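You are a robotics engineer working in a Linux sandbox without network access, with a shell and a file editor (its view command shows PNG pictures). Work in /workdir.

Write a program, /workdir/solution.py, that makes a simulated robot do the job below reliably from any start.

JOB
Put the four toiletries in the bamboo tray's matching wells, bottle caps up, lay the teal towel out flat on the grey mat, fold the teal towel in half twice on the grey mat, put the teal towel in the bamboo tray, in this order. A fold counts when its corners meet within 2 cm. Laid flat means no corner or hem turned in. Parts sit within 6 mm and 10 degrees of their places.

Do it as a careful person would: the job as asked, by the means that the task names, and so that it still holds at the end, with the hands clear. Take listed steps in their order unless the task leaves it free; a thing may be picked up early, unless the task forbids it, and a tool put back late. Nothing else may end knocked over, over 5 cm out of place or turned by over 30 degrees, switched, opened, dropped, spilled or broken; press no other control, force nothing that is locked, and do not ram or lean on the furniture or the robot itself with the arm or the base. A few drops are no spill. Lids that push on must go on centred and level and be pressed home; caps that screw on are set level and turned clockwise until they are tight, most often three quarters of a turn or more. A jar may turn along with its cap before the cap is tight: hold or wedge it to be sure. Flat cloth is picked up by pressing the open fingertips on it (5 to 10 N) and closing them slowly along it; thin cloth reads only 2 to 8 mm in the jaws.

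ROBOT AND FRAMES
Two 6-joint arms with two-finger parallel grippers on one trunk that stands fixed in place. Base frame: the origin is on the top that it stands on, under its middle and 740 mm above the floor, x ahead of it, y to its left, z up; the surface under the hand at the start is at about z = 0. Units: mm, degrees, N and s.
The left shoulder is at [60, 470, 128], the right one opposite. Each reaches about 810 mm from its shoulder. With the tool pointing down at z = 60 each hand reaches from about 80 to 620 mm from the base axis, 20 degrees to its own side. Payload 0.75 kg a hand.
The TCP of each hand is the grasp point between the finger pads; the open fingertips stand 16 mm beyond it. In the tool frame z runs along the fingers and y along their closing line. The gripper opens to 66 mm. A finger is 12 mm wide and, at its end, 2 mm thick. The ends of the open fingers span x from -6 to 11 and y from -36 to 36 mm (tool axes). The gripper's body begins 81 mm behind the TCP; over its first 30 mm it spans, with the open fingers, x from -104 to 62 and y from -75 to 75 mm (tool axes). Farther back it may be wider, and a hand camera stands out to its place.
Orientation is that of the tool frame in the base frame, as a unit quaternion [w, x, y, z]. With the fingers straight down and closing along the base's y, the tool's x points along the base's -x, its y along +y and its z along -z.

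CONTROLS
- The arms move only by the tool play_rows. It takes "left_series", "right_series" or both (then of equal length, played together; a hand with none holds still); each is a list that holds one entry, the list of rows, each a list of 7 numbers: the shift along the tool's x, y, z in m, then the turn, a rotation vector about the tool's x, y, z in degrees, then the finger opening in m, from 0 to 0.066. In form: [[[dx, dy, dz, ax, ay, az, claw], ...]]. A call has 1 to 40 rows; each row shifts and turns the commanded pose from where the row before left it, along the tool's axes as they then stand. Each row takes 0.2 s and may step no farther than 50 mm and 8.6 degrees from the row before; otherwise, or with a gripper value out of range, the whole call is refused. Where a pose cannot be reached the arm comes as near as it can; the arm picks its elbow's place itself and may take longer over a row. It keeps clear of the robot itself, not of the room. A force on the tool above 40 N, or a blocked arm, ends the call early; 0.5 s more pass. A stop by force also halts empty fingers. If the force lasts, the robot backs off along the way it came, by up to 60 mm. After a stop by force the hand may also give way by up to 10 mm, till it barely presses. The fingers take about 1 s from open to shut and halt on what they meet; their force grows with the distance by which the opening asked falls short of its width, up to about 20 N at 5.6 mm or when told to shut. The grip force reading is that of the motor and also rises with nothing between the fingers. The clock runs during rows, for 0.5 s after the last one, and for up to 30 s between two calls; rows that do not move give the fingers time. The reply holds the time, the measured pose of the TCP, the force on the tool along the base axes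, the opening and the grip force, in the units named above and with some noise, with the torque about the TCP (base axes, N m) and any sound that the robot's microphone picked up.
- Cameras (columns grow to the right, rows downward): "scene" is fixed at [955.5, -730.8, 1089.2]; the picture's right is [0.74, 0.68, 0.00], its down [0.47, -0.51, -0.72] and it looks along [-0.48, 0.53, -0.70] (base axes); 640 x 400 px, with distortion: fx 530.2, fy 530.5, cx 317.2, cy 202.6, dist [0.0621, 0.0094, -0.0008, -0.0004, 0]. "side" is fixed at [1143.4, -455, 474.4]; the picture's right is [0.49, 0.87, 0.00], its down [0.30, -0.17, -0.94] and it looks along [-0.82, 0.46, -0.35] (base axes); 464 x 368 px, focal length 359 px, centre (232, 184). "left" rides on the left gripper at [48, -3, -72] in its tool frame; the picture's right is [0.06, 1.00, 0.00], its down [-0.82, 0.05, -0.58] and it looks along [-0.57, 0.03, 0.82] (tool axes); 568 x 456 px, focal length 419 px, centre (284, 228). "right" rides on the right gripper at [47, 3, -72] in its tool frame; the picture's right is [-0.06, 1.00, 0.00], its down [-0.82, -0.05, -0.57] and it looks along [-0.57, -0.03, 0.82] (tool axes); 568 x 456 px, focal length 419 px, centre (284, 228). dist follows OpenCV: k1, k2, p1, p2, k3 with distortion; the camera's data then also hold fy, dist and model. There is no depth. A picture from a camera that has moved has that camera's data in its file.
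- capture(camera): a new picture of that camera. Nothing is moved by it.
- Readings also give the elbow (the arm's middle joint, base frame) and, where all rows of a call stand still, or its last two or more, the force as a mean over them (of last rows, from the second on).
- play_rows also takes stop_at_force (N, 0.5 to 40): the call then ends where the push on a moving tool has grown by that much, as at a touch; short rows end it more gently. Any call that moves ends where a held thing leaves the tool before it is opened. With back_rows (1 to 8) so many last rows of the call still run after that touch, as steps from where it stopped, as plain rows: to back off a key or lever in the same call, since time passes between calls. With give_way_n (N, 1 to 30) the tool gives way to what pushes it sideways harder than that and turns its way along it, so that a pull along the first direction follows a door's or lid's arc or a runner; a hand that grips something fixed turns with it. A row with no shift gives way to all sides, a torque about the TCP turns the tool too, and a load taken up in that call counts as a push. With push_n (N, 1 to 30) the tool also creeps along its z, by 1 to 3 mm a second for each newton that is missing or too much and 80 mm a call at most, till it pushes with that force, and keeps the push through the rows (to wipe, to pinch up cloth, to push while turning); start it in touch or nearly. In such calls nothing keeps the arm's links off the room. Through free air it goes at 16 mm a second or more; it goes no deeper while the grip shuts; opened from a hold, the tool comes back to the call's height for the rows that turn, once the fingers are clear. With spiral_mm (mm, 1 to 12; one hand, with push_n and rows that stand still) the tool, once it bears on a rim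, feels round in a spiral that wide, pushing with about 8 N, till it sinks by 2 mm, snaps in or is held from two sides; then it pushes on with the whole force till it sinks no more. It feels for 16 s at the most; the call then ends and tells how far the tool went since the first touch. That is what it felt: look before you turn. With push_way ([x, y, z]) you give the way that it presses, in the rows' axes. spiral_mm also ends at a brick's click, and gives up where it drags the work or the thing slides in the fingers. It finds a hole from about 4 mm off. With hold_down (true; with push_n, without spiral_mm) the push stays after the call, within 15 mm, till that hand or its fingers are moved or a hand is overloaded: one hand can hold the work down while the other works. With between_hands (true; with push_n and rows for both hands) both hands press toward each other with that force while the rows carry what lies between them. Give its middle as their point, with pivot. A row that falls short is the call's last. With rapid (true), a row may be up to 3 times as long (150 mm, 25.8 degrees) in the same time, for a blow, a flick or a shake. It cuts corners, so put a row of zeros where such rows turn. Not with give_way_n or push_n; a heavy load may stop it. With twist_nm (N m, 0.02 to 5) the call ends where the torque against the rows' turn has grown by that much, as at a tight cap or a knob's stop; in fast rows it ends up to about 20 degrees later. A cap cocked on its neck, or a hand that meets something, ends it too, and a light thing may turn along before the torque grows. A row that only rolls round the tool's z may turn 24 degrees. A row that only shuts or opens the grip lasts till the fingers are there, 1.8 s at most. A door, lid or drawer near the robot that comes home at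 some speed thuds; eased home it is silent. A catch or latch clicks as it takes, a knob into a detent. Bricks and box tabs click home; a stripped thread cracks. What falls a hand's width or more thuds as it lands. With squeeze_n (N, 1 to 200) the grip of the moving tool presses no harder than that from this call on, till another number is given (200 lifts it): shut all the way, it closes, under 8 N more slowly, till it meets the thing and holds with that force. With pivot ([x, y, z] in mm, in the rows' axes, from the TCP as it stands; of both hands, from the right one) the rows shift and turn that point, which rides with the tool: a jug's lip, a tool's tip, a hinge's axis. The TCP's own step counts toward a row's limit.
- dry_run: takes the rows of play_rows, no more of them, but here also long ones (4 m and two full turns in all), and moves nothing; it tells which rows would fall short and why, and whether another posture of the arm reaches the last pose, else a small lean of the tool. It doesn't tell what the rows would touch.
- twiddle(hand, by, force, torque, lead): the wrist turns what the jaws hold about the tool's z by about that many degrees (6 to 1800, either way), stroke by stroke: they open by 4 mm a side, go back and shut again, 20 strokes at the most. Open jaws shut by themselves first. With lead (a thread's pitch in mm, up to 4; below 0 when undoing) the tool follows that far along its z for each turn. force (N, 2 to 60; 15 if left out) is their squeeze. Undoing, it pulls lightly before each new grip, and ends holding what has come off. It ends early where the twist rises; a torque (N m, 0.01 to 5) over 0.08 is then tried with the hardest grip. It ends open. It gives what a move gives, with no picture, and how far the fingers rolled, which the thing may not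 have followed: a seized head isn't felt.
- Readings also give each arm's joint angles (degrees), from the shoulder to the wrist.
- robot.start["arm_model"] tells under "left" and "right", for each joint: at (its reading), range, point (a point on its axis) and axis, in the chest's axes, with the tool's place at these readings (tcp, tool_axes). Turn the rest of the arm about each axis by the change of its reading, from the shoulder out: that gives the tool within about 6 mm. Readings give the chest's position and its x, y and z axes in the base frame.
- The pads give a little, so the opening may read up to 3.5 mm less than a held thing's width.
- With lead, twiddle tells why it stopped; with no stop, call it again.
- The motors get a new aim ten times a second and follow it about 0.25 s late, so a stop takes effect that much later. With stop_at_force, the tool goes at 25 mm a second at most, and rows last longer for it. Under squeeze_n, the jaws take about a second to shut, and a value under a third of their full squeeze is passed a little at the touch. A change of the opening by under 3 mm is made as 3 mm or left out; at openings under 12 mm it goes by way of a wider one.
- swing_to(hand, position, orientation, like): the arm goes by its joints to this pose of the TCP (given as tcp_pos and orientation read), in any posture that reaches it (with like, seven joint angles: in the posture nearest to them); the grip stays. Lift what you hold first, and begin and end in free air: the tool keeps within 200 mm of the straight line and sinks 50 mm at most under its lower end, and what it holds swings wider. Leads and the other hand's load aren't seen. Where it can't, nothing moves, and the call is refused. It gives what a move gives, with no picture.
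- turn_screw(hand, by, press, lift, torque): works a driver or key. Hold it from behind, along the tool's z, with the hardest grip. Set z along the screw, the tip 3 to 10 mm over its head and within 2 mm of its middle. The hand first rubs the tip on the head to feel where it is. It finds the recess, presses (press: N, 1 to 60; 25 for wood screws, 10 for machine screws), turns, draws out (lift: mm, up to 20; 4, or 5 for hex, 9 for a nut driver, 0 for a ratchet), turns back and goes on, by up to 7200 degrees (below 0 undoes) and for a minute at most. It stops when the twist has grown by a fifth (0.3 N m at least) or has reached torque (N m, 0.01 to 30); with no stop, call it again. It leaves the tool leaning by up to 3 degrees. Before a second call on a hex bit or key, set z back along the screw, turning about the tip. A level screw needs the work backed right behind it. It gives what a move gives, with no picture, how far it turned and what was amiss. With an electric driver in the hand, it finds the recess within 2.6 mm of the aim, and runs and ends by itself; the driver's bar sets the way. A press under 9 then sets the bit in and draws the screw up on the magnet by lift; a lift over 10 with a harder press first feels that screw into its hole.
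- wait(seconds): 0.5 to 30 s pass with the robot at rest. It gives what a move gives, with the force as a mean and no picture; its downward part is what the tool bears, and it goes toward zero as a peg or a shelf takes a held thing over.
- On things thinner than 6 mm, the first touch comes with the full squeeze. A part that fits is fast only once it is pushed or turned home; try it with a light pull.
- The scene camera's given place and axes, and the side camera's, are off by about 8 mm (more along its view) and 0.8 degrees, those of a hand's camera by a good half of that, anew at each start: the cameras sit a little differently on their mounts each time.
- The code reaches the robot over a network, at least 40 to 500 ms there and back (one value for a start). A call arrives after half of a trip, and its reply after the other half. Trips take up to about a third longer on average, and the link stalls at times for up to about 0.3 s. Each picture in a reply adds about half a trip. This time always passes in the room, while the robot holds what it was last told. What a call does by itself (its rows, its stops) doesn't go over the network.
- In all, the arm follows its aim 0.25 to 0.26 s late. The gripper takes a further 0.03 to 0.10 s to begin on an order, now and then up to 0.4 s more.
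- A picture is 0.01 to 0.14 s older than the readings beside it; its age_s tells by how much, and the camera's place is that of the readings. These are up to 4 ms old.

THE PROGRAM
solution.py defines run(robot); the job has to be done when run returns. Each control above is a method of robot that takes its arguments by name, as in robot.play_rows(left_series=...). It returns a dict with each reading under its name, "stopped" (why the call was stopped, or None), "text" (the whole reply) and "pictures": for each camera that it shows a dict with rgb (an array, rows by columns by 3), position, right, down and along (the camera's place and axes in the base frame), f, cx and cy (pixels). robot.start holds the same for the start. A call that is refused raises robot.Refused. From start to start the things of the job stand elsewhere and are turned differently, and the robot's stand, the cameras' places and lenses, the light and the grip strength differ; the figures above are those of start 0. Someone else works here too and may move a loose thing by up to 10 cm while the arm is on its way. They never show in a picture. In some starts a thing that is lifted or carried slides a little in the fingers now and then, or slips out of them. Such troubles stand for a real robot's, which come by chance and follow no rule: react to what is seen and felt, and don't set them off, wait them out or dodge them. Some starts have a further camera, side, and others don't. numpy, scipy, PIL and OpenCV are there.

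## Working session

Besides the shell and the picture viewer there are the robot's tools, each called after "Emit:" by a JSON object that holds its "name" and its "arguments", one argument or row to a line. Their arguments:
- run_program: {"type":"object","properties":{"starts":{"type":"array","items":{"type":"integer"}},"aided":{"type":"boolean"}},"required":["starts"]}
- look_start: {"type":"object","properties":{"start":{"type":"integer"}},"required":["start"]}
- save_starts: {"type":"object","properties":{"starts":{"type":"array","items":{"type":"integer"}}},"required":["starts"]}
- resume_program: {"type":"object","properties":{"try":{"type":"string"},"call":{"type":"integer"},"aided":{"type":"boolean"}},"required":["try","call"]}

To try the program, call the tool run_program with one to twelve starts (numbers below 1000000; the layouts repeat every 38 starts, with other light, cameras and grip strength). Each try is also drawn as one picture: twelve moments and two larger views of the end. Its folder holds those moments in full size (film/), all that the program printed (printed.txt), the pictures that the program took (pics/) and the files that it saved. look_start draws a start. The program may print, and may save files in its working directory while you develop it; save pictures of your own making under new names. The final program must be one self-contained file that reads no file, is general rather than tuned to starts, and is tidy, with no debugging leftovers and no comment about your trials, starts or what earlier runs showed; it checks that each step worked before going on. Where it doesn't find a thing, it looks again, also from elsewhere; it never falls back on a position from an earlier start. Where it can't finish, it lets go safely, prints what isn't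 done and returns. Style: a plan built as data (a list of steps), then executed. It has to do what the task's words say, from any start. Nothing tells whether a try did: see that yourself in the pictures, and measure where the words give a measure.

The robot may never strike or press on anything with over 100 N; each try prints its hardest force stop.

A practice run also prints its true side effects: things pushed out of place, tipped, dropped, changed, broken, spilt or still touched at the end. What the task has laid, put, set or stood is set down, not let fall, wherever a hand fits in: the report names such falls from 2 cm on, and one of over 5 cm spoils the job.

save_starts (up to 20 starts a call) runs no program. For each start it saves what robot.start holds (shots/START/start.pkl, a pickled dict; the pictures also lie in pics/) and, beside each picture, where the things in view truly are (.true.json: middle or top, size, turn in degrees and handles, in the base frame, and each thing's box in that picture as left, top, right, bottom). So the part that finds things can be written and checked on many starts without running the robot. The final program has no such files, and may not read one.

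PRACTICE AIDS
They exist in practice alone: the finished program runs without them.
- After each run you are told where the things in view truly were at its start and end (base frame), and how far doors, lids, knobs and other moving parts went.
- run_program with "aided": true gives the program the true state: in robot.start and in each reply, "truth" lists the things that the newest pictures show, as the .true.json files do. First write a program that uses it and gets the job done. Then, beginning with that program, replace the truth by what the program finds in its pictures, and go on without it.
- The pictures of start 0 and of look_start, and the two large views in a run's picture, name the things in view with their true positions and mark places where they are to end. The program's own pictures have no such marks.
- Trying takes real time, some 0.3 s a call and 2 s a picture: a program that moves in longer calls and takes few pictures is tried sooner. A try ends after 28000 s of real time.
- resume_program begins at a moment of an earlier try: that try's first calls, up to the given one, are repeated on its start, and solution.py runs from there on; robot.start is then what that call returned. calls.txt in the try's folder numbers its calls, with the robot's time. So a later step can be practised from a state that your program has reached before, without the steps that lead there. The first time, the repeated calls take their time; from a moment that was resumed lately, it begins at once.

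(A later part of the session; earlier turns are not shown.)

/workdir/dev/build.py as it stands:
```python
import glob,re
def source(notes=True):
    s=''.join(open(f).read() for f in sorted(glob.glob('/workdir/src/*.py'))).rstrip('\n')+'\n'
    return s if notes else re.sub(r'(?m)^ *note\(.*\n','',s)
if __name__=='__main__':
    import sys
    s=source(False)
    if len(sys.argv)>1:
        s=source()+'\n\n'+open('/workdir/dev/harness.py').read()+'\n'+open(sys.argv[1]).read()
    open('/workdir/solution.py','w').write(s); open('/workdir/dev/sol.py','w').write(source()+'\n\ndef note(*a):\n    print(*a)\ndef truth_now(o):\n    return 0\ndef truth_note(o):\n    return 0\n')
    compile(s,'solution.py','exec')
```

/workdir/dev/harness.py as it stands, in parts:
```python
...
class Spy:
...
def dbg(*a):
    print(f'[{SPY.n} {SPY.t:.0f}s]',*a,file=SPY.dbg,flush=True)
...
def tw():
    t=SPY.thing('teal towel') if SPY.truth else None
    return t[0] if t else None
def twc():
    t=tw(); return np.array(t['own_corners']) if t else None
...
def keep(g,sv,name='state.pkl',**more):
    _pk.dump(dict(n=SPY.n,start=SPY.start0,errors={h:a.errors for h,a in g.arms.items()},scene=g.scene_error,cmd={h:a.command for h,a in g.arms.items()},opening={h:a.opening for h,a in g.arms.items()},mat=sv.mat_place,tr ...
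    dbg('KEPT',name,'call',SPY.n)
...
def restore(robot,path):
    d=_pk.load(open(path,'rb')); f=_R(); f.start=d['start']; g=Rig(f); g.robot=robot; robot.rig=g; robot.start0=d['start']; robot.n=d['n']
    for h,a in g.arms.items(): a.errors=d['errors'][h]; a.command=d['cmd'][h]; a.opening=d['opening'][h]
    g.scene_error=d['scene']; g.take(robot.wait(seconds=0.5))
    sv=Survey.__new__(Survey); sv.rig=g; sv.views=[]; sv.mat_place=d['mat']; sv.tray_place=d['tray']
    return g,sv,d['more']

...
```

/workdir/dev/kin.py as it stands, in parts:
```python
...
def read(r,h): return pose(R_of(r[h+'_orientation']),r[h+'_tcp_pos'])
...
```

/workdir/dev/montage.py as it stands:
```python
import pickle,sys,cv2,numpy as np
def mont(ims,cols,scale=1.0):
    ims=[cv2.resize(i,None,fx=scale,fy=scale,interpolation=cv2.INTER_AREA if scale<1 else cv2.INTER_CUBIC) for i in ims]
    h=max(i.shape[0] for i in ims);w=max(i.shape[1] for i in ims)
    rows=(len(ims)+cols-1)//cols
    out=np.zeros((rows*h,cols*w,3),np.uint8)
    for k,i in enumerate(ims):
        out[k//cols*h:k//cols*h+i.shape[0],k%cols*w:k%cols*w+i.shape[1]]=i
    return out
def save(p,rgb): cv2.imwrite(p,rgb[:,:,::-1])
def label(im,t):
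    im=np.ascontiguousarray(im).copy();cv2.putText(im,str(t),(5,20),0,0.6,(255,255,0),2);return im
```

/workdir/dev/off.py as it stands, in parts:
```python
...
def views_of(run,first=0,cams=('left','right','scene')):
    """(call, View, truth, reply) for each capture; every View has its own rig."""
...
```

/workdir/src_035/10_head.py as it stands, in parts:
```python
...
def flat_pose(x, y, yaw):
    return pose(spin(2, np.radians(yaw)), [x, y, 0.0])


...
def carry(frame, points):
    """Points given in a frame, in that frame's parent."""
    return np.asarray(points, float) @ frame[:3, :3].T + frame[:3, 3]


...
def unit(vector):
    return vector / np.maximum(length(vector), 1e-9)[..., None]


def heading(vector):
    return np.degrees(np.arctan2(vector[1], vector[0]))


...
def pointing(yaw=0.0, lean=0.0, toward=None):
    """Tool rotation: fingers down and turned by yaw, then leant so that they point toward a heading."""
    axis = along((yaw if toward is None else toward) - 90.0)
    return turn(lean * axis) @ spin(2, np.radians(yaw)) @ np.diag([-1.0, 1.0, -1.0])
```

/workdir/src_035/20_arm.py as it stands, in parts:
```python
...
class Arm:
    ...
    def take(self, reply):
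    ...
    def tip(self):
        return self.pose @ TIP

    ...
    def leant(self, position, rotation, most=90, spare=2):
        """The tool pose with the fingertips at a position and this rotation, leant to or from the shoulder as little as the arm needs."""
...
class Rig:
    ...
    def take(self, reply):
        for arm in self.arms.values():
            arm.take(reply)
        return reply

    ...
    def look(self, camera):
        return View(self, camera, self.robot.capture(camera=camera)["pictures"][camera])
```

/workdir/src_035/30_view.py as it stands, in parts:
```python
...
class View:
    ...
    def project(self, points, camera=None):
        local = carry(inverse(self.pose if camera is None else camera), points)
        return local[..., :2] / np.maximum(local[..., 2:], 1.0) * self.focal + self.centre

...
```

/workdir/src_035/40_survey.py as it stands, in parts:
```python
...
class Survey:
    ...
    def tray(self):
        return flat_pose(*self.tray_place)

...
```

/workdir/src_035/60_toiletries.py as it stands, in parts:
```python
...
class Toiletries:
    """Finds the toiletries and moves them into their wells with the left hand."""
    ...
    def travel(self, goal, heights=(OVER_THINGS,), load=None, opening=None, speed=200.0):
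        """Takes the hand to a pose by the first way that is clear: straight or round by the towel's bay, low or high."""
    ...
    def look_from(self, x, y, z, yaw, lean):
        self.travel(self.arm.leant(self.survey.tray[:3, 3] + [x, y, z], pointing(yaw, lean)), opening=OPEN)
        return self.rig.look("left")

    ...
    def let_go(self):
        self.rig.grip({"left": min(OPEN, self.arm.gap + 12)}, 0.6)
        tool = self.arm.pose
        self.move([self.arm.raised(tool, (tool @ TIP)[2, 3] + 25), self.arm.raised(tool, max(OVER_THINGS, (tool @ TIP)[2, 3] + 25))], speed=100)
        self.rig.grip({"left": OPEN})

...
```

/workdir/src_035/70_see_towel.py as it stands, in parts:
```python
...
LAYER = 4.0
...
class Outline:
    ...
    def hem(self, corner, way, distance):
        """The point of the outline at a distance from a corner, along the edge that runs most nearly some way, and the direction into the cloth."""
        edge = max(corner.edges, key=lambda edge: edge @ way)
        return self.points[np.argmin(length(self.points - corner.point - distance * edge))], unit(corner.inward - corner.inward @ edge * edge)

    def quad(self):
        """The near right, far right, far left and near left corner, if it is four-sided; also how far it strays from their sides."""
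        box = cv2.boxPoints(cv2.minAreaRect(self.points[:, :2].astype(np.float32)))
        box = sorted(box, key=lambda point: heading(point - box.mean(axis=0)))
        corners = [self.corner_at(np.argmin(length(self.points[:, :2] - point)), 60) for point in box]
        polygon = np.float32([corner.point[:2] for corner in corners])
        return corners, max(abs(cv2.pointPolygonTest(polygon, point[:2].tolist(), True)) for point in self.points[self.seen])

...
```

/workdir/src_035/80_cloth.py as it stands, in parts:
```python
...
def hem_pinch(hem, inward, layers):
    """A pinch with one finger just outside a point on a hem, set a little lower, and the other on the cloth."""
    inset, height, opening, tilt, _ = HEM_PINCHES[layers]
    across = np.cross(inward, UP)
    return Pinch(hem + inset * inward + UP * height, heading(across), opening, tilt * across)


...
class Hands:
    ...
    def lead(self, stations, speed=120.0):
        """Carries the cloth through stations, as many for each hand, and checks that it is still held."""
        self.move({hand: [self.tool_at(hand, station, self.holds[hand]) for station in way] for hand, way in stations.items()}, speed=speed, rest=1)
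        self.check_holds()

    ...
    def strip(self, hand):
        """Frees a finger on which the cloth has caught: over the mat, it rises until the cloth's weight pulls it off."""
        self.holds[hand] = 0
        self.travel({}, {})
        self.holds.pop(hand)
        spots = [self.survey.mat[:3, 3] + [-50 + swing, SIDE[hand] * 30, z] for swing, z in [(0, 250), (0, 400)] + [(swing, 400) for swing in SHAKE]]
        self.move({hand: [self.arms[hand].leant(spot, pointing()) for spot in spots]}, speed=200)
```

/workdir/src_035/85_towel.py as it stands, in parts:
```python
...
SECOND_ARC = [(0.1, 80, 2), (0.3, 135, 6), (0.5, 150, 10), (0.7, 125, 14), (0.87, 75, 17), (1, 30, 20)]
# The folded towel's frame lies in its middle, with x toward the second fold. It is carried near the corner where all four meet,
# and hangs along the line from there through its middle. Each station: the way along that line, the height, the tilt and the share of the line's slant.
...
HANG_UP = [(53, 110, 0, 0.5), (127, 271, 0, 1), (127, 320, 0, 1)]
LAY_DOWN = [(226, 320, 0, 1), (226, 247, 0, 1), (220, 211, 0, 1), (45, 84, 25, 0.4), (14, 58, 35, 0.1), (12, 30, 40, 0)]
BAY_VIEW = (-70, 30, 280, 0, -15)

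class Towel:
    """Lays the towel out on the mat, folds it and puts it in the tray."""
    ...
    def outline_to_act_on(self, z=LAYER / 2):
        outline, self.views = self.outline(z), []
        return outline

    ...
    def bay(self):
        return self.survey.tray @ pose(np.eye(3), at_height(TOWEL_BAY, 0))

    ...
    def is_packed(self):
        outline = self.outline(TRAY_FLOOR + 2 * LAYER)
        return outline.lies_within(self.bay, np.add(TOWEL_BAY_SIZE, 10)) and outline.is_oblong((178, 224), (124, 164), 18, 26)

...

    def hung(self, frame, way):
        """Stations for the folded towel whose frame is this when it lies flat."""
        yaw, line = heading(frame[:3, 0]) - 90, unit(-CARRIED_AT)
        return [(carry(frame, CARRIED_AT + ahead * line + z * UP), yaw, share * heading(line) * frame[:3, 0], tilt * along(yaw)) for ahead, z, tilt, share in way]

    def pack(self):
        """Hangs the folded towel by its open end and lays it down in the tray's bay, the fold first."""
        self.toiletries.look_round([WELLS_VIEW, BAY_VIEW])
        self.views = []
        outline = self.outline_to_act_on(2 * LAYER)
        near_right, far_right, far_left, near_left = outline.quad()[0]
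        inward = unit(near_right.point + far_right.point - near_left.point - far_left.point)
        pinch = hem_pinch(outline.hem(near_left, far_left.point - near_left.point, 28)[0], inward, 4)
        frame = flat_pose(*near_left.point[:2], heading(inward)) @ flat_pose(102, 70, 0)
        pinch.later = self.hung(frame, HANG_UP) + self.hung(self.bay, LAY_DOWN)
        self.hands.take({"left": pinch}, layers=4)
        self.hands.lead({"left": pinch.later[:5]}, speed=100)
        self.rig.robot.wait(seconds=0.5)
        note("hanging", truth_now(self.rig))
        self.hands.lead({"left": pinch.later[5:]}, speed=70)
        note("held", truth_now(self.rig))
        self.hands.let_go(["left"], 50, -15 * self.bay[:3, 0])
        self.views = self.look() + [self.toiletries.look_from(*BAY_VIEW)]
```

View /workdir/view/b.png

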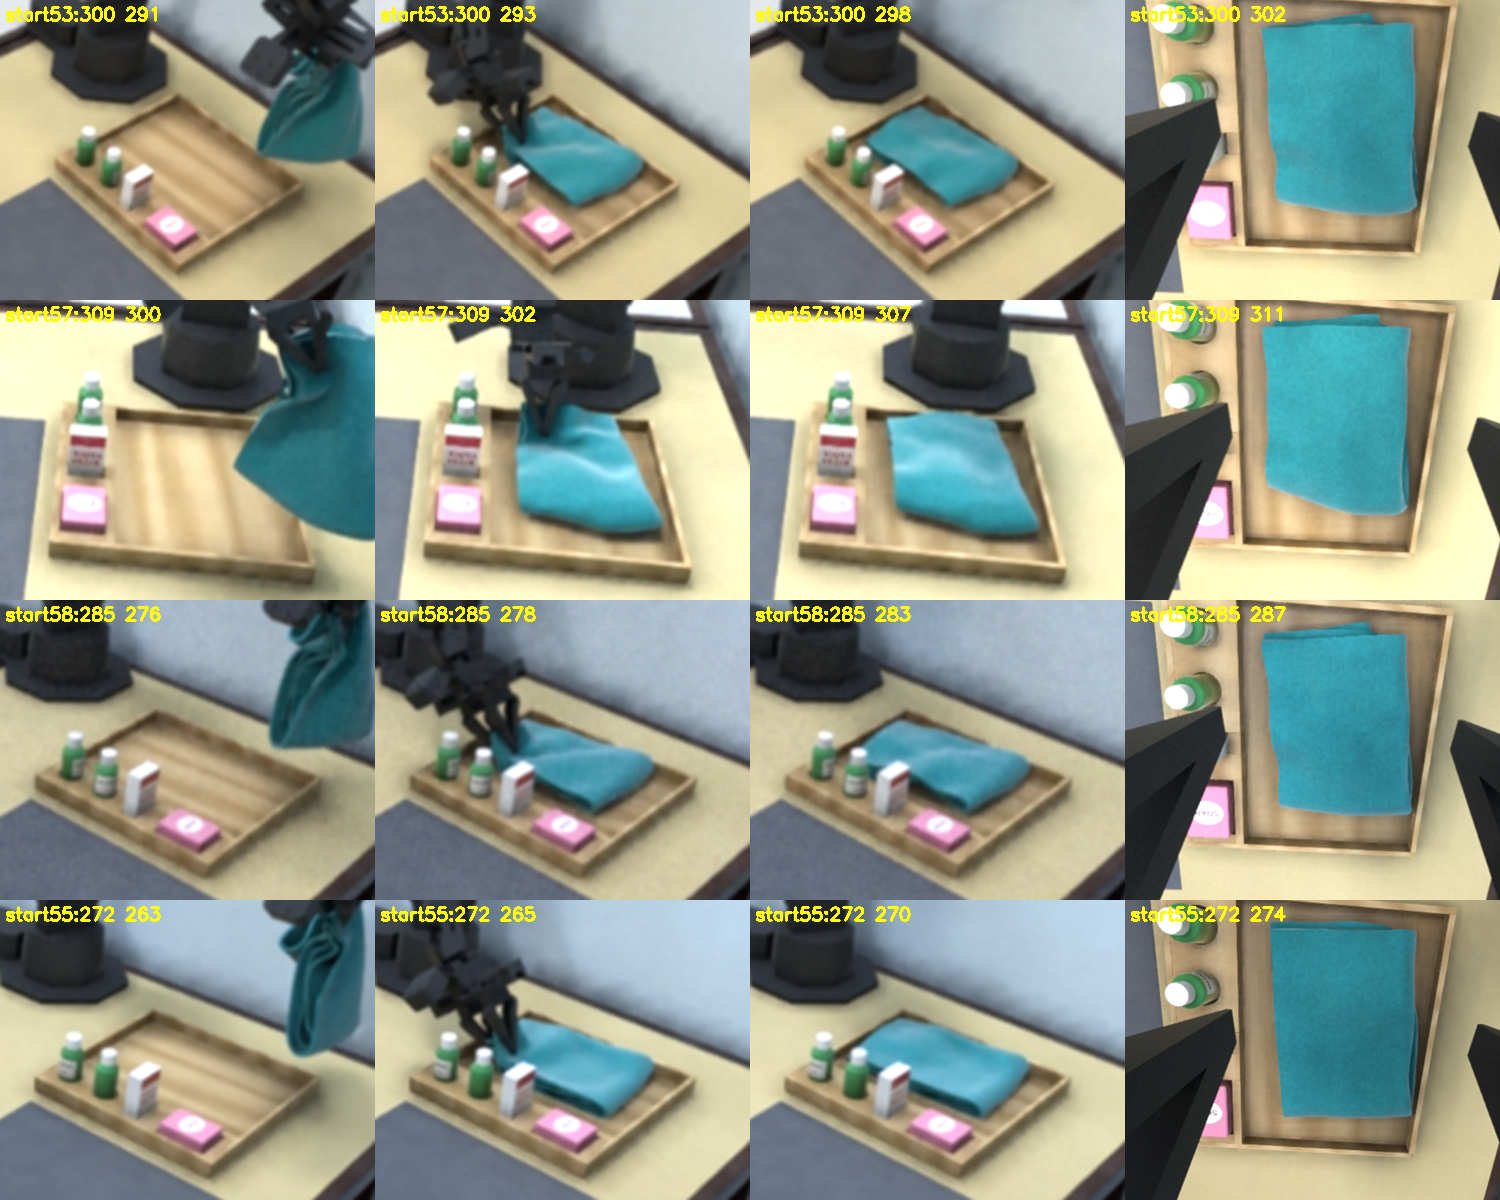

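```bash
cd /workdir && for r in runs/034_*; do grep -h "QUAD\|TRIAL" $r/dbg.txt | awk '/TRIAL/{n=$4; next} /QUAD/{ if(n) print n, $0; n=""}' | sed 's/\[[0-9]* [0-9]*s\] QUAD//' | cut -c1-150; done | sort | head -40; ls runs/035_start53/pics | tail -5; python3 - <<'E'
import pickle,glob
for r in sorted(glob.glob('/workdir/runs/035_*')):
    st=pickle.load(open(r+'/log.pkl','rb'))[2]; print(r[-7:],{k:[round(x) for x in p['position']] for k,p in st['pictures'].items() if k in('scene','side')})
E
```

```text
a28  [[265, -46], [471, -26], [461, 112], [277, 87]] sides [134.1 206.9 138.2 185.6] ang [84, 94, 97, 104] stray 8.3 pairs [9, 8, 22, 4, 15, 14]
a28  [[267, -43], [474, -26], [457, 115], [273, 88]] sides [130.9 206.9 142.4 186.3] ang [94, 94, 97, 102] stray 8.8 pairs [3, 4, 15, 5, 15, 10]
a28  [[267, -44], [470, -32], [462, 110], [281, 90]] sides [134.8 203.7 141.5 181.4] ang [86, 91, 95, 119] stray 17.3 pairs [8, 12, 11, 19, 19, 1]
a28  [[270, -39], [473, -33], [471, 110], [283, 93]] sides [132.8 203.3 143.5 189.4] ang [78, 91, 95, 105] stray 10.1 pairs [4, 10, 17, 9, 18, 9]
a28  [[275, -43], [475, -11], [447, 128], [279, 85]] sides [127.5 202.3 141.7 172.9] ang [93, 93, 96, 128] stray 16.1 pairs [9, 5, 16, 15, 26, 11]
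a28s  [[261, -51], [473, -37], [462, 108], [269, 86]] sides [137.9 212.7 145.3 194.2] ang [79, 91, 93, 98] stray 5.7 pairs [4, 4, 11, 1, 9, 10]
a28s  [[267, -48], [474, -30], [450, 113], [266, 85]] sides [132.9 208.1 144.6 186.4] ang [94, 90, 94, 99] stray 9.4 pairs [2, 1, 9, 1, 10, 9]
a28s  [[267, -57], [473, -45], [466, 97], [271, 79]] sides [136.5 206.3 142.9 195.8] ang [85, 92, 92, 92] stray 3.4 pairs [6, 0, 14, 6, 10, 14]
a28s  [[268, -51], [474, -21], [445, 117], [245, 77]] sides [130.1 208.7 141.3 204.4] ang [94, 92, 96, 98] stray 10.9 pairs [16, 9, 16, 24, 32, 7]
a28s  [[269, -52], [471, -24], [442, 116], [262, 78]] sides [129.6 203.7 143.4 183.6] ang [93, 90, 96, 113] stray 12.3 pairs [9, 2, 10, 10, 19, 9]
a28s  [[272, -52], [473, -31], [456, 112], [270, 83]] sides [134.4 202.9 143.4 188.8] ang [86, 92, 96, 112] stray 13.1 pairs [5, 10, 6, 13, 10, 4]
a35t  [[277, -59], [484, -59], [483, 84], [286, 53]] sides [112.4 206.4 143.  198.9] ang [87, 96, 94, 109] stray 16.8 pairs [9, 19, 15, 28, 24, 4]
a35t  [[278, -68], [489, -46], [471, 95], [273, 57]] sides [126.  211.6 142.5 201.9] ang [87, 90, 94, 107] stray 8.1 pairs [7, 9, 21, 10, 21, 12]
a35t  [[287, -69], [495, -30], [458, 109], [274, 50]] sides [119.1 211.7 144.3 194.2] ang [93, 91, 96, 95] stray 8.6 pairs [8, 7, 19, 8, 20, 13]
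a35t  [[288, -64], [492, -46], [479, 98], [290, 62]] sides [126.3 205.2 144.7 192.8] ang [94, 96, 92, 105] stray 12.7 pairs [4, 17, 28, 15, 24, 12]
a35t  [[299, -67], [477, -62], [482, 81], [299, 57]] sides [124.1 178.1 143.3 184.8] ang [71, 94, 96, 121] stray 12.7 pairs [9, 4, 10, 9, 18, 11]
a45  [[263, -45], [480, -36], [466, 104], [273, 71]] sides [116.8 216.9 141.5 195.3] ang [105, 92, 94, 102] stray 20.1 pairs [2, 22, 33, 20, 32, 14]
a45  [[264, -50], [484, -31], [463, 110], [269, 58]] sides [107.8 220.  142.6 200.7] ang [103, 94, 96, 118] stray 16.4 pairs [11, 27, 24, 38, 35, 3]
a45  [[269, -51], [478, -50], [474, 97], [271, 91]] sides [141.9 209.  146.8 202.9] ang [89, 90, 96, 90] stray 4.7 pairs [10, 4, 3, 14, 13, 1]
a45  [[272, -51], [486, -46], [475, 94], [295, 73]] sides [126.  214.1 141.  181.6] ang [97, 90, 94, 126] stray 10.9 pairs [9, 8, 20, 16, 28, 13]
a45  [[275, -45], [485, -30], [475, 111], [277, 79]] sides [123.8 210.2 141.5 200. ] ang [94, 92, 94, 117] stray 12.3 pairs [8, 11, 24, 10, 22, 13]
a45  [[276, -55], [487, -26], [461, 114], [268, 64]] sides [119.3 212.6 141.9 199.5] ang [95, 93, 100, 115] stray 14.8 pairs [6, 16, 33, 14, 30, 17]
a45s  [[259, -59], [483, -33], [443, 110], [256, 36]] sides [ 94.3 225.5 147.6 201.2] ang [117, 92, 96, 118] stray 29.4 pairs [2, 36, 52, 35, 50, 16]
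a45s  [[266, -60], [472, -44], [454, 100], [248, 70]] sides [131.  206.7 144.4 207.8] ang [83, 90, 93, 90] stray 4.8 pairs [13, 5, 10, 18, 23, 6]
a45s  [[267, -59], [483, -36], [458, 106], [255, 80]] sides [138.9 217.1 143.5 204.5] ang [98, 92, 97, 94] stray 7.6 pairs [8, 15, 36, 17, 37, 21]
a45s  [[270, -61], [475, -37], [448, 104], [254, 56]] sides [118.  206.6 143.5 200.5] ang [88, 92, 96, 108] stray 14.8 pairs [10, 6, 9, 5, 17, 12]
a45s  [[272, -55], [483, -32], [464, 111], [263, 89]] sides [144.3 212.1 144.  202.1] ang [93, 89, 96, 97] stray 5.8 pairs [9, 22, 32, 19, 27, 10]
a68s  [[242, -45], [459, -65], [460, 80], [259, 56]] sides [103.  218.4 144.7 202.2] ang [103, 90, 93, 120] stray 18.7 pairs [1, 28, 41, 27, 40, 14]
a68s  [[253, -51], [466, -63], [472, 80], [263, 92]] sides [142.7 213.5 143.7 209.7] ang [90, 91, 95, 94] stray 3.1 pairs [9, 19, 32, 17, 29, 13]
a68s  [[256, -46], [472, -54], [468, 89], [261, 94]] sides [139.8 215.9 142.9 207. ] ang [94, 90, 98, 92] stray 4.5 pairs [9, 12, 32, 15, 34, 21]
a68s  [[258, -42], [465, -67], [473, 79], [265, 92]] sides [134.5 208.6 146.1 208. ] ang [92, 90, 92, 90] stray 7.1 pairs [11, 2, 6, 10, 17, 8]
a68s  [[259, -50], [465, -64], [464, 79], [258, 84]] sides [134.  206.9 143.  206. ] ang [89, 93, 95, 88] stray 6.8 pairs [9, 9, 9, 2, 14, 12]
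475_scene.png
476_left.json
476_left.png
477_right.json
477_right.png
start50 {'scene': [1498, 76, 808], 'side': [1133, -464, 460]}
start51 {'scene': [952, -498, 763], 'side': [1296, 243, 333]}
start52 {'scene': [782, 448, 920], 'side': [1246, -245, 376]}
start53 {'scene': [884, -417, 902], 'side': [1293, 292, 491]}
start54 {'scene': [1088, -280, 792], 'side': [639, -899, 396]}
start55 {'scene': [926, -669, 693], 'side': [1585, -431, 591]}
start56 {'scene': [998, -498, 1216], 'side': [1015, -621, 466]}
start57 {'scene': [1212, 293, 676], 'side': [694, -817, 362]}
start58 {'scene': [934, -647, 701], 'side': [1332, -194, 390]}
start59 {'scene': [923, -204, 974], 'side': [1427, -729, 496]}
start60 {'scene': [1046, -176, 844], 'side': [844, -1111, 589]}
start61 {'scene': [1202, -274, 672], 'side': [1234, 436, 426]}
```

```bash
cd /workdir && python3 - <<'E'
import pickle,glob,re
for r in sorted(glob.glob('/workdir/runs/034_*')):
    st=pickle.load(open(r+'/log.pkl','rb'))[2]; k=[l.strip() for l in open(r+'/dbg.txt') if 'KEPT folded' in l or 'again pairs' in l]
    try: tray=pickle.load(open(r+'/folded.pkl','rb'))['tray'].round()
    except Exception: tray=None
    print(r[-7:],{k:[round(x) for x in p['position']] for k,p in st['pictures'].items() if k in('scene','side')},tray,k)
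E
grep -h "DONE fold the towel in half again" runs/035_*/dbg.txt | cut -c1-100
```

```text
start10 {'scene': [1041, 334, 859], 'side': [1572, 463, 594]} None []
start11 {'scene': [915, -434, 900], 'side': [1351, 166, 337]} None []
start14 {'scene': [924, -286, 886], 'side': [1177, 457, 355]} None []
start17 {'scene': [962, -588, 746], 'side': [1561, -540, 536]} None []
start19 {'scene': [928, 575, 874], 'side': [1293, 436, 340]} None []
start20 {'scene': [1100, 238, 824], 'side': [1139, -553, 514]} [392. 309.  -0.] ['[151 272s] DONE fold the towel in half again pairs [9, 5, 4, 13, 6, 9]', '[151 272s] KEPT folded.pkl call 151']
start21 {'scene': [1020, -649, 1129], 'side': [1219, -426, 423]} None []
start26 {'scene': [923, -439, 918], 'side': [885, -1218, 539]} [388. 311.   0.] ['[190 387s] DONE fold the towel in half again pairs [6, 4, 4, 6, 6, 0]', '[190 387s] KEPT folded.pkl call 190']
start28 {'scene': [872, -592, 685], 'side': [1274, -254, 342]} [336. 411.   0.] ['[170 314s] DONE fold the towel in half again pairs [2, 4, 13, 3, 10, 9]', '[170 314s] KEPT folded.pkl call 170']
_start3 {'scene': [977, 106, 940], 'side': [1414, -646, 558]} [334. 364.   0.] ['[156 299s] DONE fold the towel in half again pairs [2, 1, 4, 1, 5, 5]', '[156 299s] KEPT folded.pkl call 156']
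start30 {'scene': [827, -657, 788], 'side': [1414, -809, 499]} [388. 312.   0.] ['[109 184s] DONE fold the towel in half again pairs [2, 2, 7, 4, 7, 9]', '[109 184s] KEPT folded.pkl call 109']
_start9 {'scene': [1100, -4, 796], 'side': [980, -614, 498]} [345. 359.  -1.] ['[211 410s] DONE fold the towel in half again pairs [6, 7, 5, 7, 7, 2]', '[211 410s] KEPT folded.pkl call 211']
[344 616s] DONE fold the towel in half again pairs [12, 7, 7, 15, 19, 8]
[330 621s] DONE fold the towel in half again pairs [0, 18, 10, 18, 10, 26]
[268 516s] DONE fold the towel in half again pairs [2, 1, 6, 2, 5, 5]
[245 417s] DONE fold the towel in half again pairs [3, 1, 6, 4, 9, 6]
[467 851s] DONE fold the towel in half again pairs [9, 8, 9, 5, 0, 5]
[240 406s] DONE fold the towel in half again pairs [1, 5, 5, 5, 6, 8]
[369 640s] DONE fold the towel in half again pairs [2, 10, 4, 8, 4, 12]
[277 478s] DONE fold the towel in half again pairs [2, 9, 11, 9, 9, 2]
[433 780s] DONE fold the towel in half again pairs [7, 9, 8, 7, 6, 1]
[253 490s] DONE fold the towel in half again pairs [2, 1, 11, 2, 11, 10]
[265 458s] DONE fold the towel in half again pairs [2, 4, 9, 4, 10, 8]
[255 458s] DONE fold the towel in half again pairs [2, 4, 7, 3, 6, 4]
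[341 620s] DONE fold the towel in half again pairs [2, 22, 10, 22, 8, 19]
```

```bash
cd /workdir && cat > dev/exp_k2.py <<'E'
def step_note(plan): return ''
def pairs():
    C=twc(); d=np.linalg.norm(C[:,None,:2]-C[None,:,:2],axis=2); return d[np.triu_indices(4,1)].round().astype(int).tolist()
STATE='/workdir/runs/034_start30/folded.pkl'
WAY=[(226, 320, 0, 1), (226, 270, 0, 1), (226, 247, 0, 1), (223,229,0,1),(220, 211, 0, 1),(175,180,6,.85),(132,148,12,.7), (45, 84, 25, 0.4), (14, 58, 35, 0.1), (12, 30, 40, 0)]
def run(robot):
    robot=Spy(robot)
    try:
        g,sv,more=restore(robot,STATE); g.arms['left'].wall=sv.tray_place[1]+285
        T=Towel(g,sv,Toiletries(g,sv)); H=T.hands; self=T
        outline = self.outline_to_act_on(2 * LAYER)
        near_right, far_right, far_left, near_left = outline.quad()[0]
        inward = unit(near_right.point + far_right.point - near_left.point - far_left.point)
        pinch = hem_pinch(outline.hem(near_left, far_left.point - near_left.point, 28)[0], inward, 4)
        frame = flat_pose(*near_left.point[:2], heading(inward)) @ flat_pose(102, 70, 0)
        pinch.later = self.hung(frame, HANG_UP) + self.hung(self.bay, WAY)
        H.take({"left": pinch}, layers=4)
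        H.lead({"left": pinch.later[:4]}, speed=100)
        H.travel({'right':g.arms['right'].leant([sv.tray_place[0]+40,-20,110],pointing(90,38))},{})
        keep(g,sv,'hang.pkl',holds=H.holds)
        for k,stn in enumerate(pinch.later[4:]):
            H.lead({'left':[stn]},speed=70); g.look('right'); dbg('at',WAY[k+1],g.arms['left'].tip[:3,3]-T.bay[:3,3])
        H.let_go(["left"], 50, -15 * self.bay[:3, 0]); g.look('right')
        T.views=T.look()+[T.toiletries.look_from(*BAY_VIEW)]; T.is_packed(); dbg(pairs())
    except Exception: dbg(_tb.format_exc())
E
python3 dev/build.py dev/exp_k2.py
```

```text
(no output)
```

Emit:
{"name": "resume_program", "arguments": {
  "try": "034_start30",
  "call": 109,
  "aided": true
}}

```text
start 30: the program ran to its end; ended at 251 s after 47 calls; force stops 0; side effects: none; picture: runs/036_start30/film.png
truly, at the start (base frame, mm): boxed soap middle [568.0, 205.0, 11.0], turned 176.0 degrees; toothpaste carton middle [603.0, 295.0, 38.0], turned 137.0 degrees; little shampoo bottle middle [549.0, 518.0, 39.0], turned -135.0 degrees; little shampoo bottle middle [604.0, 379.0, 39.0], turned -76.0 degrees; teal towel middle [461.0, -388.0, 20.0], its own corners [[486.0, -422.0, 3.0], [404.0, -488.0, 12.0], [427.0, -250.0, 3.0], [596.0, -361.0, 3.0]], 32% lying open; grey mat top [435.0, -80.0, 0.0], turned 90.0 degrees; bamboo tray top [388.0, 341.0, 6.0], turned 90.0 degrees; bamboo tray middle [388.0, 310.0, 12.0], turned 90.0 degrees
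truly, at the end (base frame, mm): boxed soap middle [568.0, 205.0, 11.0], turned 176.0 degrees; toothpaste carton middle [603.0, 295.0, 38.0], turned 137.0 degrees; little shampoo bottle middle [549.0, 518.0, 39.0], turned -135.0 degrees; little shampoo bottle middle [604.0, 379.0, 39.0], turned -76.0 degrees; teal towel middle [371.0, 350.0, 20.0], its own corners [[274.0, 278.0, 9.0], [275.0, 275.0, 14.0], [273.0, 276.0, 20.0], [285.0, 274.0, 32.0]], 25% lying open; grey mat top [435.0, -80.0, 0.0], turned 90.0 degrees; bamboo tray top [388.0, 341.0, 6.0], turned 90.0 degrees; bamboo tray middle [388.0, 310.0, 12.0], turned 90.0 degrees; tea service leaflet middle [-176.0, -40.0, 133.0], turned -90.0 degrees
```

```bash
cd /workdir; cut -c1-200 runs/036_start30/dbg.txt; cat > dev/sidepics.py <<'E'
import sys; sys.path.insert(0,'/workdir/dev')
from off import *
run=sys.argv[1]; first=int(sys.argv[2]); tray=pickle.load(open(f'/workdir/runs/034_start30/folded.pkl','rb'))['tray']
ims=[]
for i,v,t,d in views_of(run,first,('right',)):
    im=np.clip(v.rgb*1.3,0,255).astype(np.uint8).copy()
    for x in (-102,0,102):
        p=v.project(np.array([[tray[0]+x,tray[1]+31+y,6] for y in (-70,70)])).round().astype(int); cv2.line(im,tuple(map(int,p[0])),tuple(map(int,p[1])),(255,0,0),1)
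    ims.append(label(np.ascontiguousarray(im[::-1,::-1][:330]),str(i)))
save('/workdir/view/b.png',mont(ims[:12],3,0.9))
E
python3 dev/sidepics.py 036_start30 16
```

```text
[115 187s] look open 0.27 top 42.0 own [[298, 36, 3], [296, 35, 10], [298, 38, 15], [299, 29, 31]] seen [(288, -170, 91), (433, -160, 92), (438, 33, 96), (301, 35, 104)]
[115 187s] pinch left [326.  16.   7.] [-0.  -0.2 -1. ] 0
[118 198s] pressed [-0.6  0.5  0.5]
[118 198s] scoop [-0.6  0.6  0.5] 12.1
[119 199s] scooped [-1.7 -0.8  0.2] 3.1 24.6
[122 202s] shut left 23.7 8.7
[125 206s] gaps 11.5
[128 221s] KEPT hang.pkl call 128
[130 223s] at (226, 270, 0, 1) [121.9  67.6 266.3]
[132 224s] at (226, 247, 0, 1) [120.8  68.3 252.2]
[134 226s] at (223, 229, 0, 1) [117.8  65.9 229.4]
[136 227s] at (220, 211, 0, 1) [116.   66.7 210.2]
[138 230s] at (175, 180, 6, 0.85) [ 78.6  43.1 180.5]
[140 232s] at (132, 148, 12, 0.7) [ 39.   21.8 147.4]
[142 235s] at (45, 84, 25, 0.4) [-34.9 -20.9  83.5]
[144 237s] at (14, 58, 35, 0.1) [-64.  -35.3  58. ]
[146 238s] at (12, 30, 40, 0) [-65.  -37.3  28.5]
[154 248s] look open 0.25 top 41.0 own [[274, 278, 9], [275, 275, 14], [273, 276, 20], [285, 274, 32]] seen [(454, 443, 82), (472, 306, 89), (278, 416, 93), (266, 290, 108), (254, 326, 108)]
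[156 251s] oblong? [138.3 204.1 148.  185.9] 5.38 [93, 91, 91, 94] [5.7 3.7 1.9 3.7] 0.24
[156 251s] [3, 2, 12, 2, 10, 12]
```

View /workdir/view/b.png

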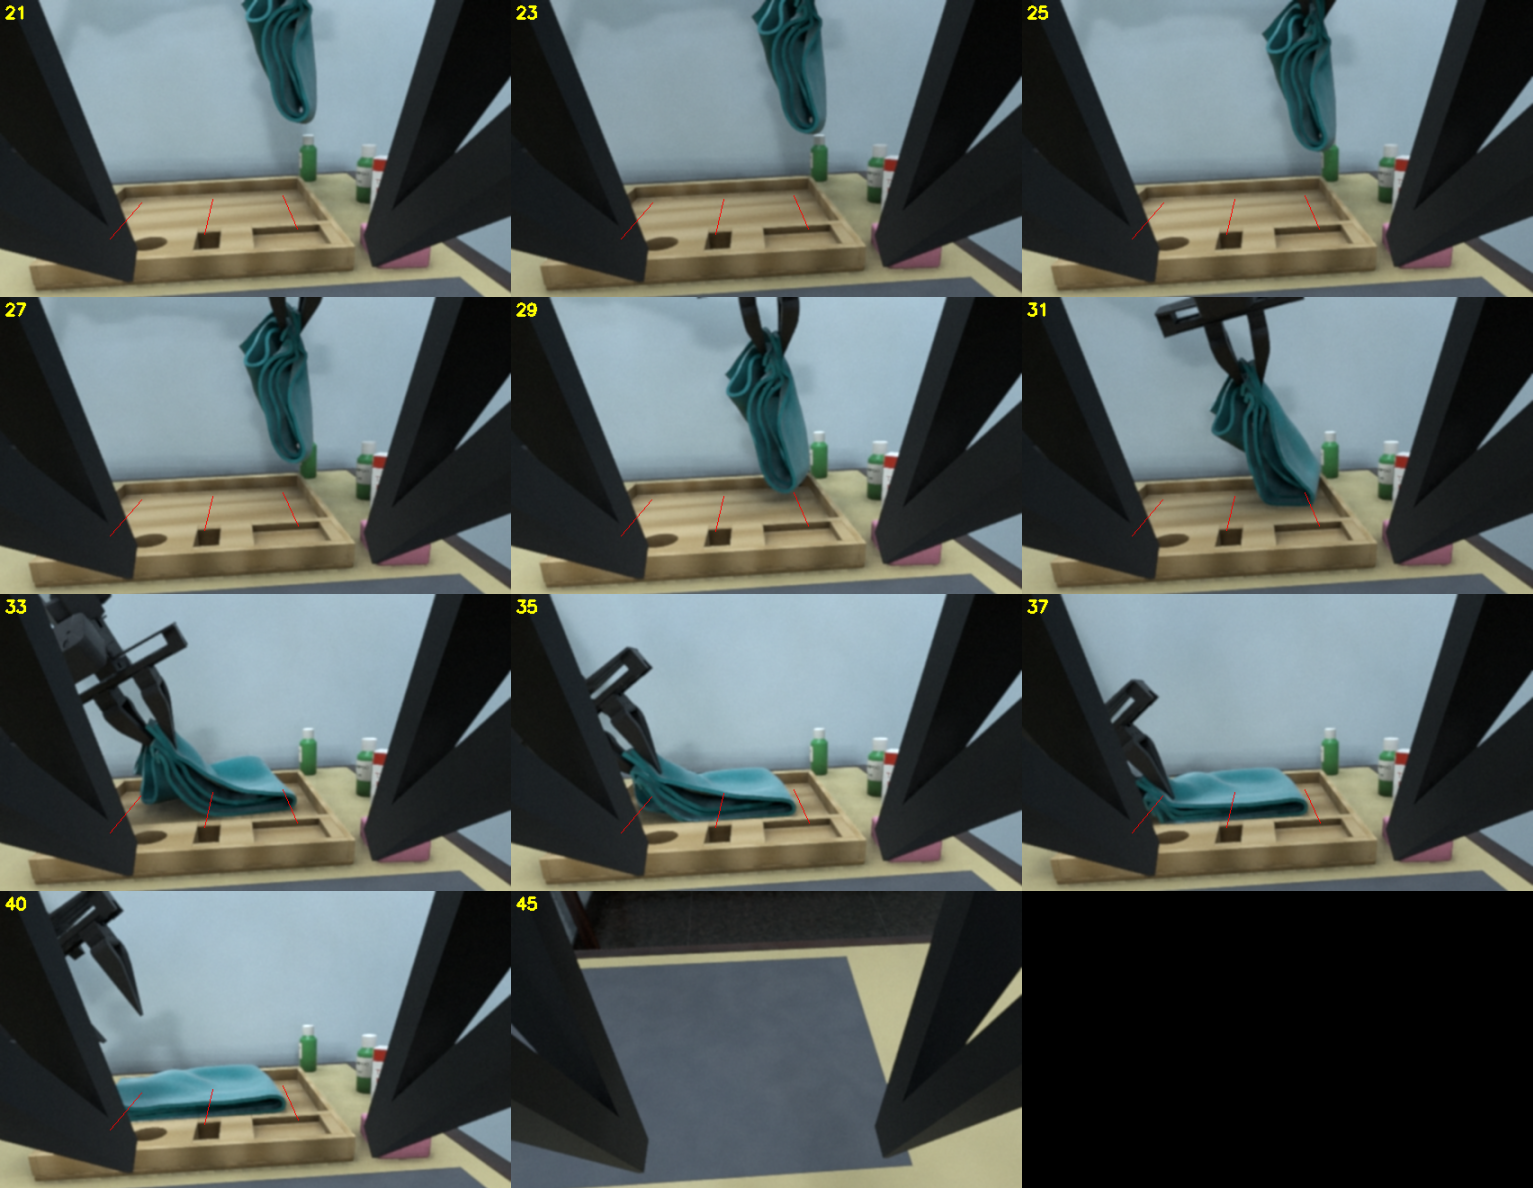

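```bash
cd /workdir && python3 - <<'E'
p='src/85_towel.py'; s=open(p).read()
a=s.index("# The folded towel's frame"); b=s.index('BAY_VIEW =')
s=s[:a]+'''# The folded towel is carried near the corner where all four meet, and hangs aslant from there. Each station has the fingertips' place
# from the middle of the towel as it lies, with x toward the second fold, then the hand's tilt about y and its slant about x.
HANG_UP = [(-30, -16, 110, 0, 15), (35, 19, 260, 0, 29), (35, 19, 300, 0, 29)]
LAY_DOWN = [(105, 30, 300, 0, 29), (105, 30, 230, 0, 29), (103, 29, 172, 0, 29), (-26, -22, 84, 25, 12), (-53, -36, 58, 35, 3), (-55, -37, 30, 40, 0)]
'''+s[b:]
a=s.index("    def hung(self"); b=s.index('    def pack(self)')
s=s[:a]+s[b:]
s=s.replace('''        frame = flat_pose(*near_left.point[:2], heading(inward)) @ flat_pose(102, 70, 0)
        pinch.later = self.hung(frame, HANG_UP) + self.hung(self.bay, LAY_DOWN)
''','''        lying = flat_pose(*near_left.point[:2], heading(inward)) @ flat_pose(102, 70, 0)
        pinch.later = [(carry(frame, [x, y, z]), heading(-frame[:3, 1]), frame[:3, :3] @ [slant, -tilt, 0])
                       for frame, way in ((lying, HANG_UP), (self.bay, LAY_DOWN)) for x, y, z, tilt, slant in way]
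''')
open(p,'w').write(s)
E
cat > dev/exp_k2.py <<'E'
def step_note(plan): return ''
def pairs():
    C=twc(); d=np.linalg.norm(C[:,None,:2]-C[None,:,:2],axis=2); return d[np.triu_indices(4,1)].round().astype(int).tolist()
STATE='/workdir/runs/034_start30/folded.pkl'
def run(robot):
    robot=Spy(robot)
    try:
        g,sv,more=restore(robot,STATE); g.arms['left'].wall=sv.tray_place[1]+285
        T=Towel(g,sv,Toiletries(g,sv)); T.pack(); T.is_packed(); dbg(pairs(), np.array(tw()['centre'])-T.bay[:3,3], (np.array([c.point for c in T.outline(14).quad()[0]])-T.bay[:3,3]).round().tolist())
    except Exception: dbg(_tb.format_exc())
E
python3 dev/build.py dev/exp_k2.py
```

```text
(no output)
```

Emit:
{"name": "resume_program", "arguments": {
  "try": "034_start30",
  "call": 109,
  "aided": true
}}

```text
start 30: the program ran to its end; ended at 240 s after 35 calls; force stops 0; side effects: none; picture: runs/037_start30/film.png
truly, at the start (base frame, mm): boxed soap middle [568.0, 205.0, 11.0], turned 176.0 degrees; toothpaste carton middle [603.0, 295.0, 38.0], turned 137.0 degrees; little shampoo bottle middle [549.0, 518.0, 39.0], turned -135.0 degrees; little shampoo bottle middle [604.0, 379.0, 39.0], turned -76.0 degrees; teal towel middle [461.0, -388.0, 20.0], its own corners [[486.0, -422.0, 3.0], [404.0, -488.0, 12.0], [427.0, -250.0, 3.0], [596.0, -361.0, 3.0]], 32% lying open; grey mat top [435.0, -80.0, 0.0], turned 90.0 degrees; bamboo tray top [388.0, 341.0, 6.0], turned 90.0 degrees; bamboo tray middle [388.0, 310.0, 12.0], turned 90.0 degrees
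truly, at the end (base frame, mm): boxed soap middle [568.0, 205.0, 11.0], turned 176.0 degrees; toothpaste carton middle [603.0, 295.0, 38.0], turned 137.0 degrees; little shampoo bottle middle [549.0, 518.0, 39.0], turned -135.0 degrees; little shampoo bottle middle [604.0, 379.0, 39.0], turned -76.0 degrees; teal towel middle [382.0, 352.0, 20.0], its own corners [[285.0, 277.0, 9.0], [286.0, 276.0, 15.0], [283.0, 280.0, 20.0], [294.0, 278.0, 33.0]], 25% lying open; grey mat top [435.0, -80.0, 0.0], turned 90.0 degrees; bamboo tray top [388.0, 341.0, 6.0], turned 90.0 degrees; bamboo tray middle [388.0, 310.0, 12.0], turned 90.0 degrees
```

```bash
cd /workdir; cut -c1-200 runs/037_start30/dbg.txt; cat > dev/lastpic.py <<'E'
import sys; sys.path.insert(0,'/workdir/dev')
from off import *
ims=[]
for run in sys.argv[1:]:
    V=views_of(run,0,('left','scene'))
    for cam in ('scene','left'):
        i,v,t,d=[v for v in V if v[1].camera==cam][-1]; c=[x for x in t if 'tray' in x['name'] and 'top' in x][0]['top']
        p=v.project(np.array([c[0],c[1]-15,20.])); r=85 if cam=='scene' else 230
        im=cv2.getRectSubPix(np.clip(v.rgb*1.4,0,255).astype(np.uint8),(2*r,int(1.6*r)),tuple(map(float,p))); ims.append(label(cv2.resize(im,(375,300),interpolation=cv2.INTER_CUBIC),f'{run} {i}'))
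save('/workdir/view/b.png',mont(ims,4))
E
python3 dev/lastpic.py 036_start30 037_start30
```

```text
[114 189s] follow [0.4 0.1] 644
[119 192s] look open 0.27 top 42.0 own [[298, 36, 3], [296, 35, 10], [298, 38, 15], [299, 29, 31]] seen [(433, -160, 91), (289, -170, 93), (439, 32, 96), (301, 35, 105)]
[119 192s] pinch left [326.  16.   7.] [-0.  -0.2 -1. ] 0
[122 202s] pressed [0.6 0.4 0.6]
[122 202s] scoop [0.6 0.4 0.6] 13.0
[123 204s] scooped [ 1.  -0.7  0.1] 4.3 24.6
[126 207s] shut left 23.7 6.7
[129 212s] gaps 11.5
[133 223s] hanging [[481, 345, 220], [479, 344, 228], [490, 329, 259], [499, 334, 256]]
[135 228s] held [[319, 279, 21], [313, 282, 27], [302, 282, 60], [310, 286, 62]]
[142 237s] look open 0.25 top 41.0 own [[285, 277, 9], [286, 276, 15], [283, 280, 20], [294, 278, 33]] seen [(483, 307, 90), (289, 290, 94), (290, 416, 97), (467, 437, 98)]
[144 239s] oblong? [136.5 205.3 144.  184.3] 4.73 [88, 90, 98, 98] [6.  2.9 0.9 1.9] 0.24
[144 239s] [1, 4, 9, 5, 8, 11] [-5.8  8.7 20. ] [[-103.0, -66.0, 0.0], [101.0, -50.0, 0.0], [81.0, 93.0, 0.0], [-101.0, 71.0, 0.0]]
```

View /workdir/view/b.png

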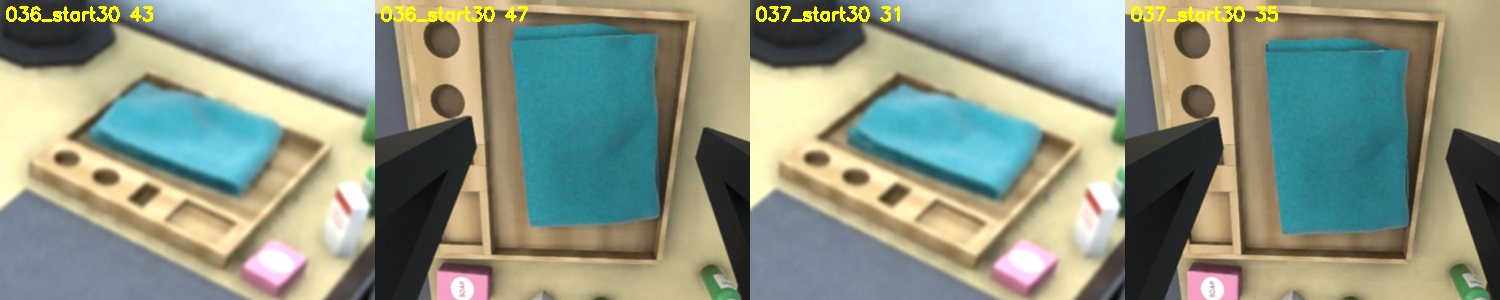

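```bash
cd /workdir && sed -i 's/^LAY_DOWN = .*/LAY_DOWN = [(108, 12, 300, 0, 29), (108, 12, 230, 0, 29), (107, 12, 168, 0, 29), (-20, -30, 80, 25, 12), (-49, -40, 56, 35, 3), (-52, -41, 30, 40, 0)]/' src/85_towel.py && python3 dev/build.py dev/exp_k2.py
```

```text
(no output)
```

Emit:
{"name": "resume_program", "arguments": {
  "try": "034_start30",
  "call": 109,
  "aided": true
}}

```text
start 30: the program ran to its end; ended at 240 s after 35 calls; force stops 0; side effects: none; picture: runs/038_start30/film.png
truly, at the start (base frame, mm): boxed soap middle [568.0, 205.0, 11.0], turned 176.0 degrees; toothpaste carton middle [603.0, 295.0, 38.0], turned 137.0 degrees; little shampoo bottle middle [549.0, 518.0, 39.0], turned -135.0 degrees; little shampoo bottle middle [604.0, 379.0, 39.0], turned -76.0 degrees; teal towel middle [461.0, -388.0, 20.0], its own corners [[486.0, -422.0, 3.0], [404.0, -488.0, 12.0], [427.0, -250.0, 3.0], [596.0, -361.0, 3.0]], 32% lying open; grey mat top [435.0, -80.0, 0.0], turned 90.0 degrees; bamboo tray top [388.0, 341.0, 6.0], turned 90.0 degrees; bamboo tray middle [388.0, 310.0, 12.0], turned 90.0 degrees
truly, at the end (base frame, mm): boxed soap middle [568.0, 205.0, 11.0], turned 176.0 degrees; toothpaste carton middle [603.0, 295.0, 38.0], turned 137.0 degrees; little shampoo bottle middle [549.0, 518.0, 39.0], turned -135.0 degrees; little shampoo bottle middle [604.0, 379.0, 39.0], turned -76.0 degrees; teal towel middle [390.0, 344.0, 21.0], its own corners [[290.0, 274.0, 9.0], [292.0, 272.0, 14.0], [289.0, 278.0, 20.0], [298.0, 276.0, 33.0]], 25% lying open; grey mat top [435.0, -80.0, 0.0], turned 90.0 degrees; bamboo tray top [388.0, 341.0, 6.0], turned 90.0 degrees; bamboo tray middle [388.0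, 310.0, 12.0], turned 90.0 degrees
```

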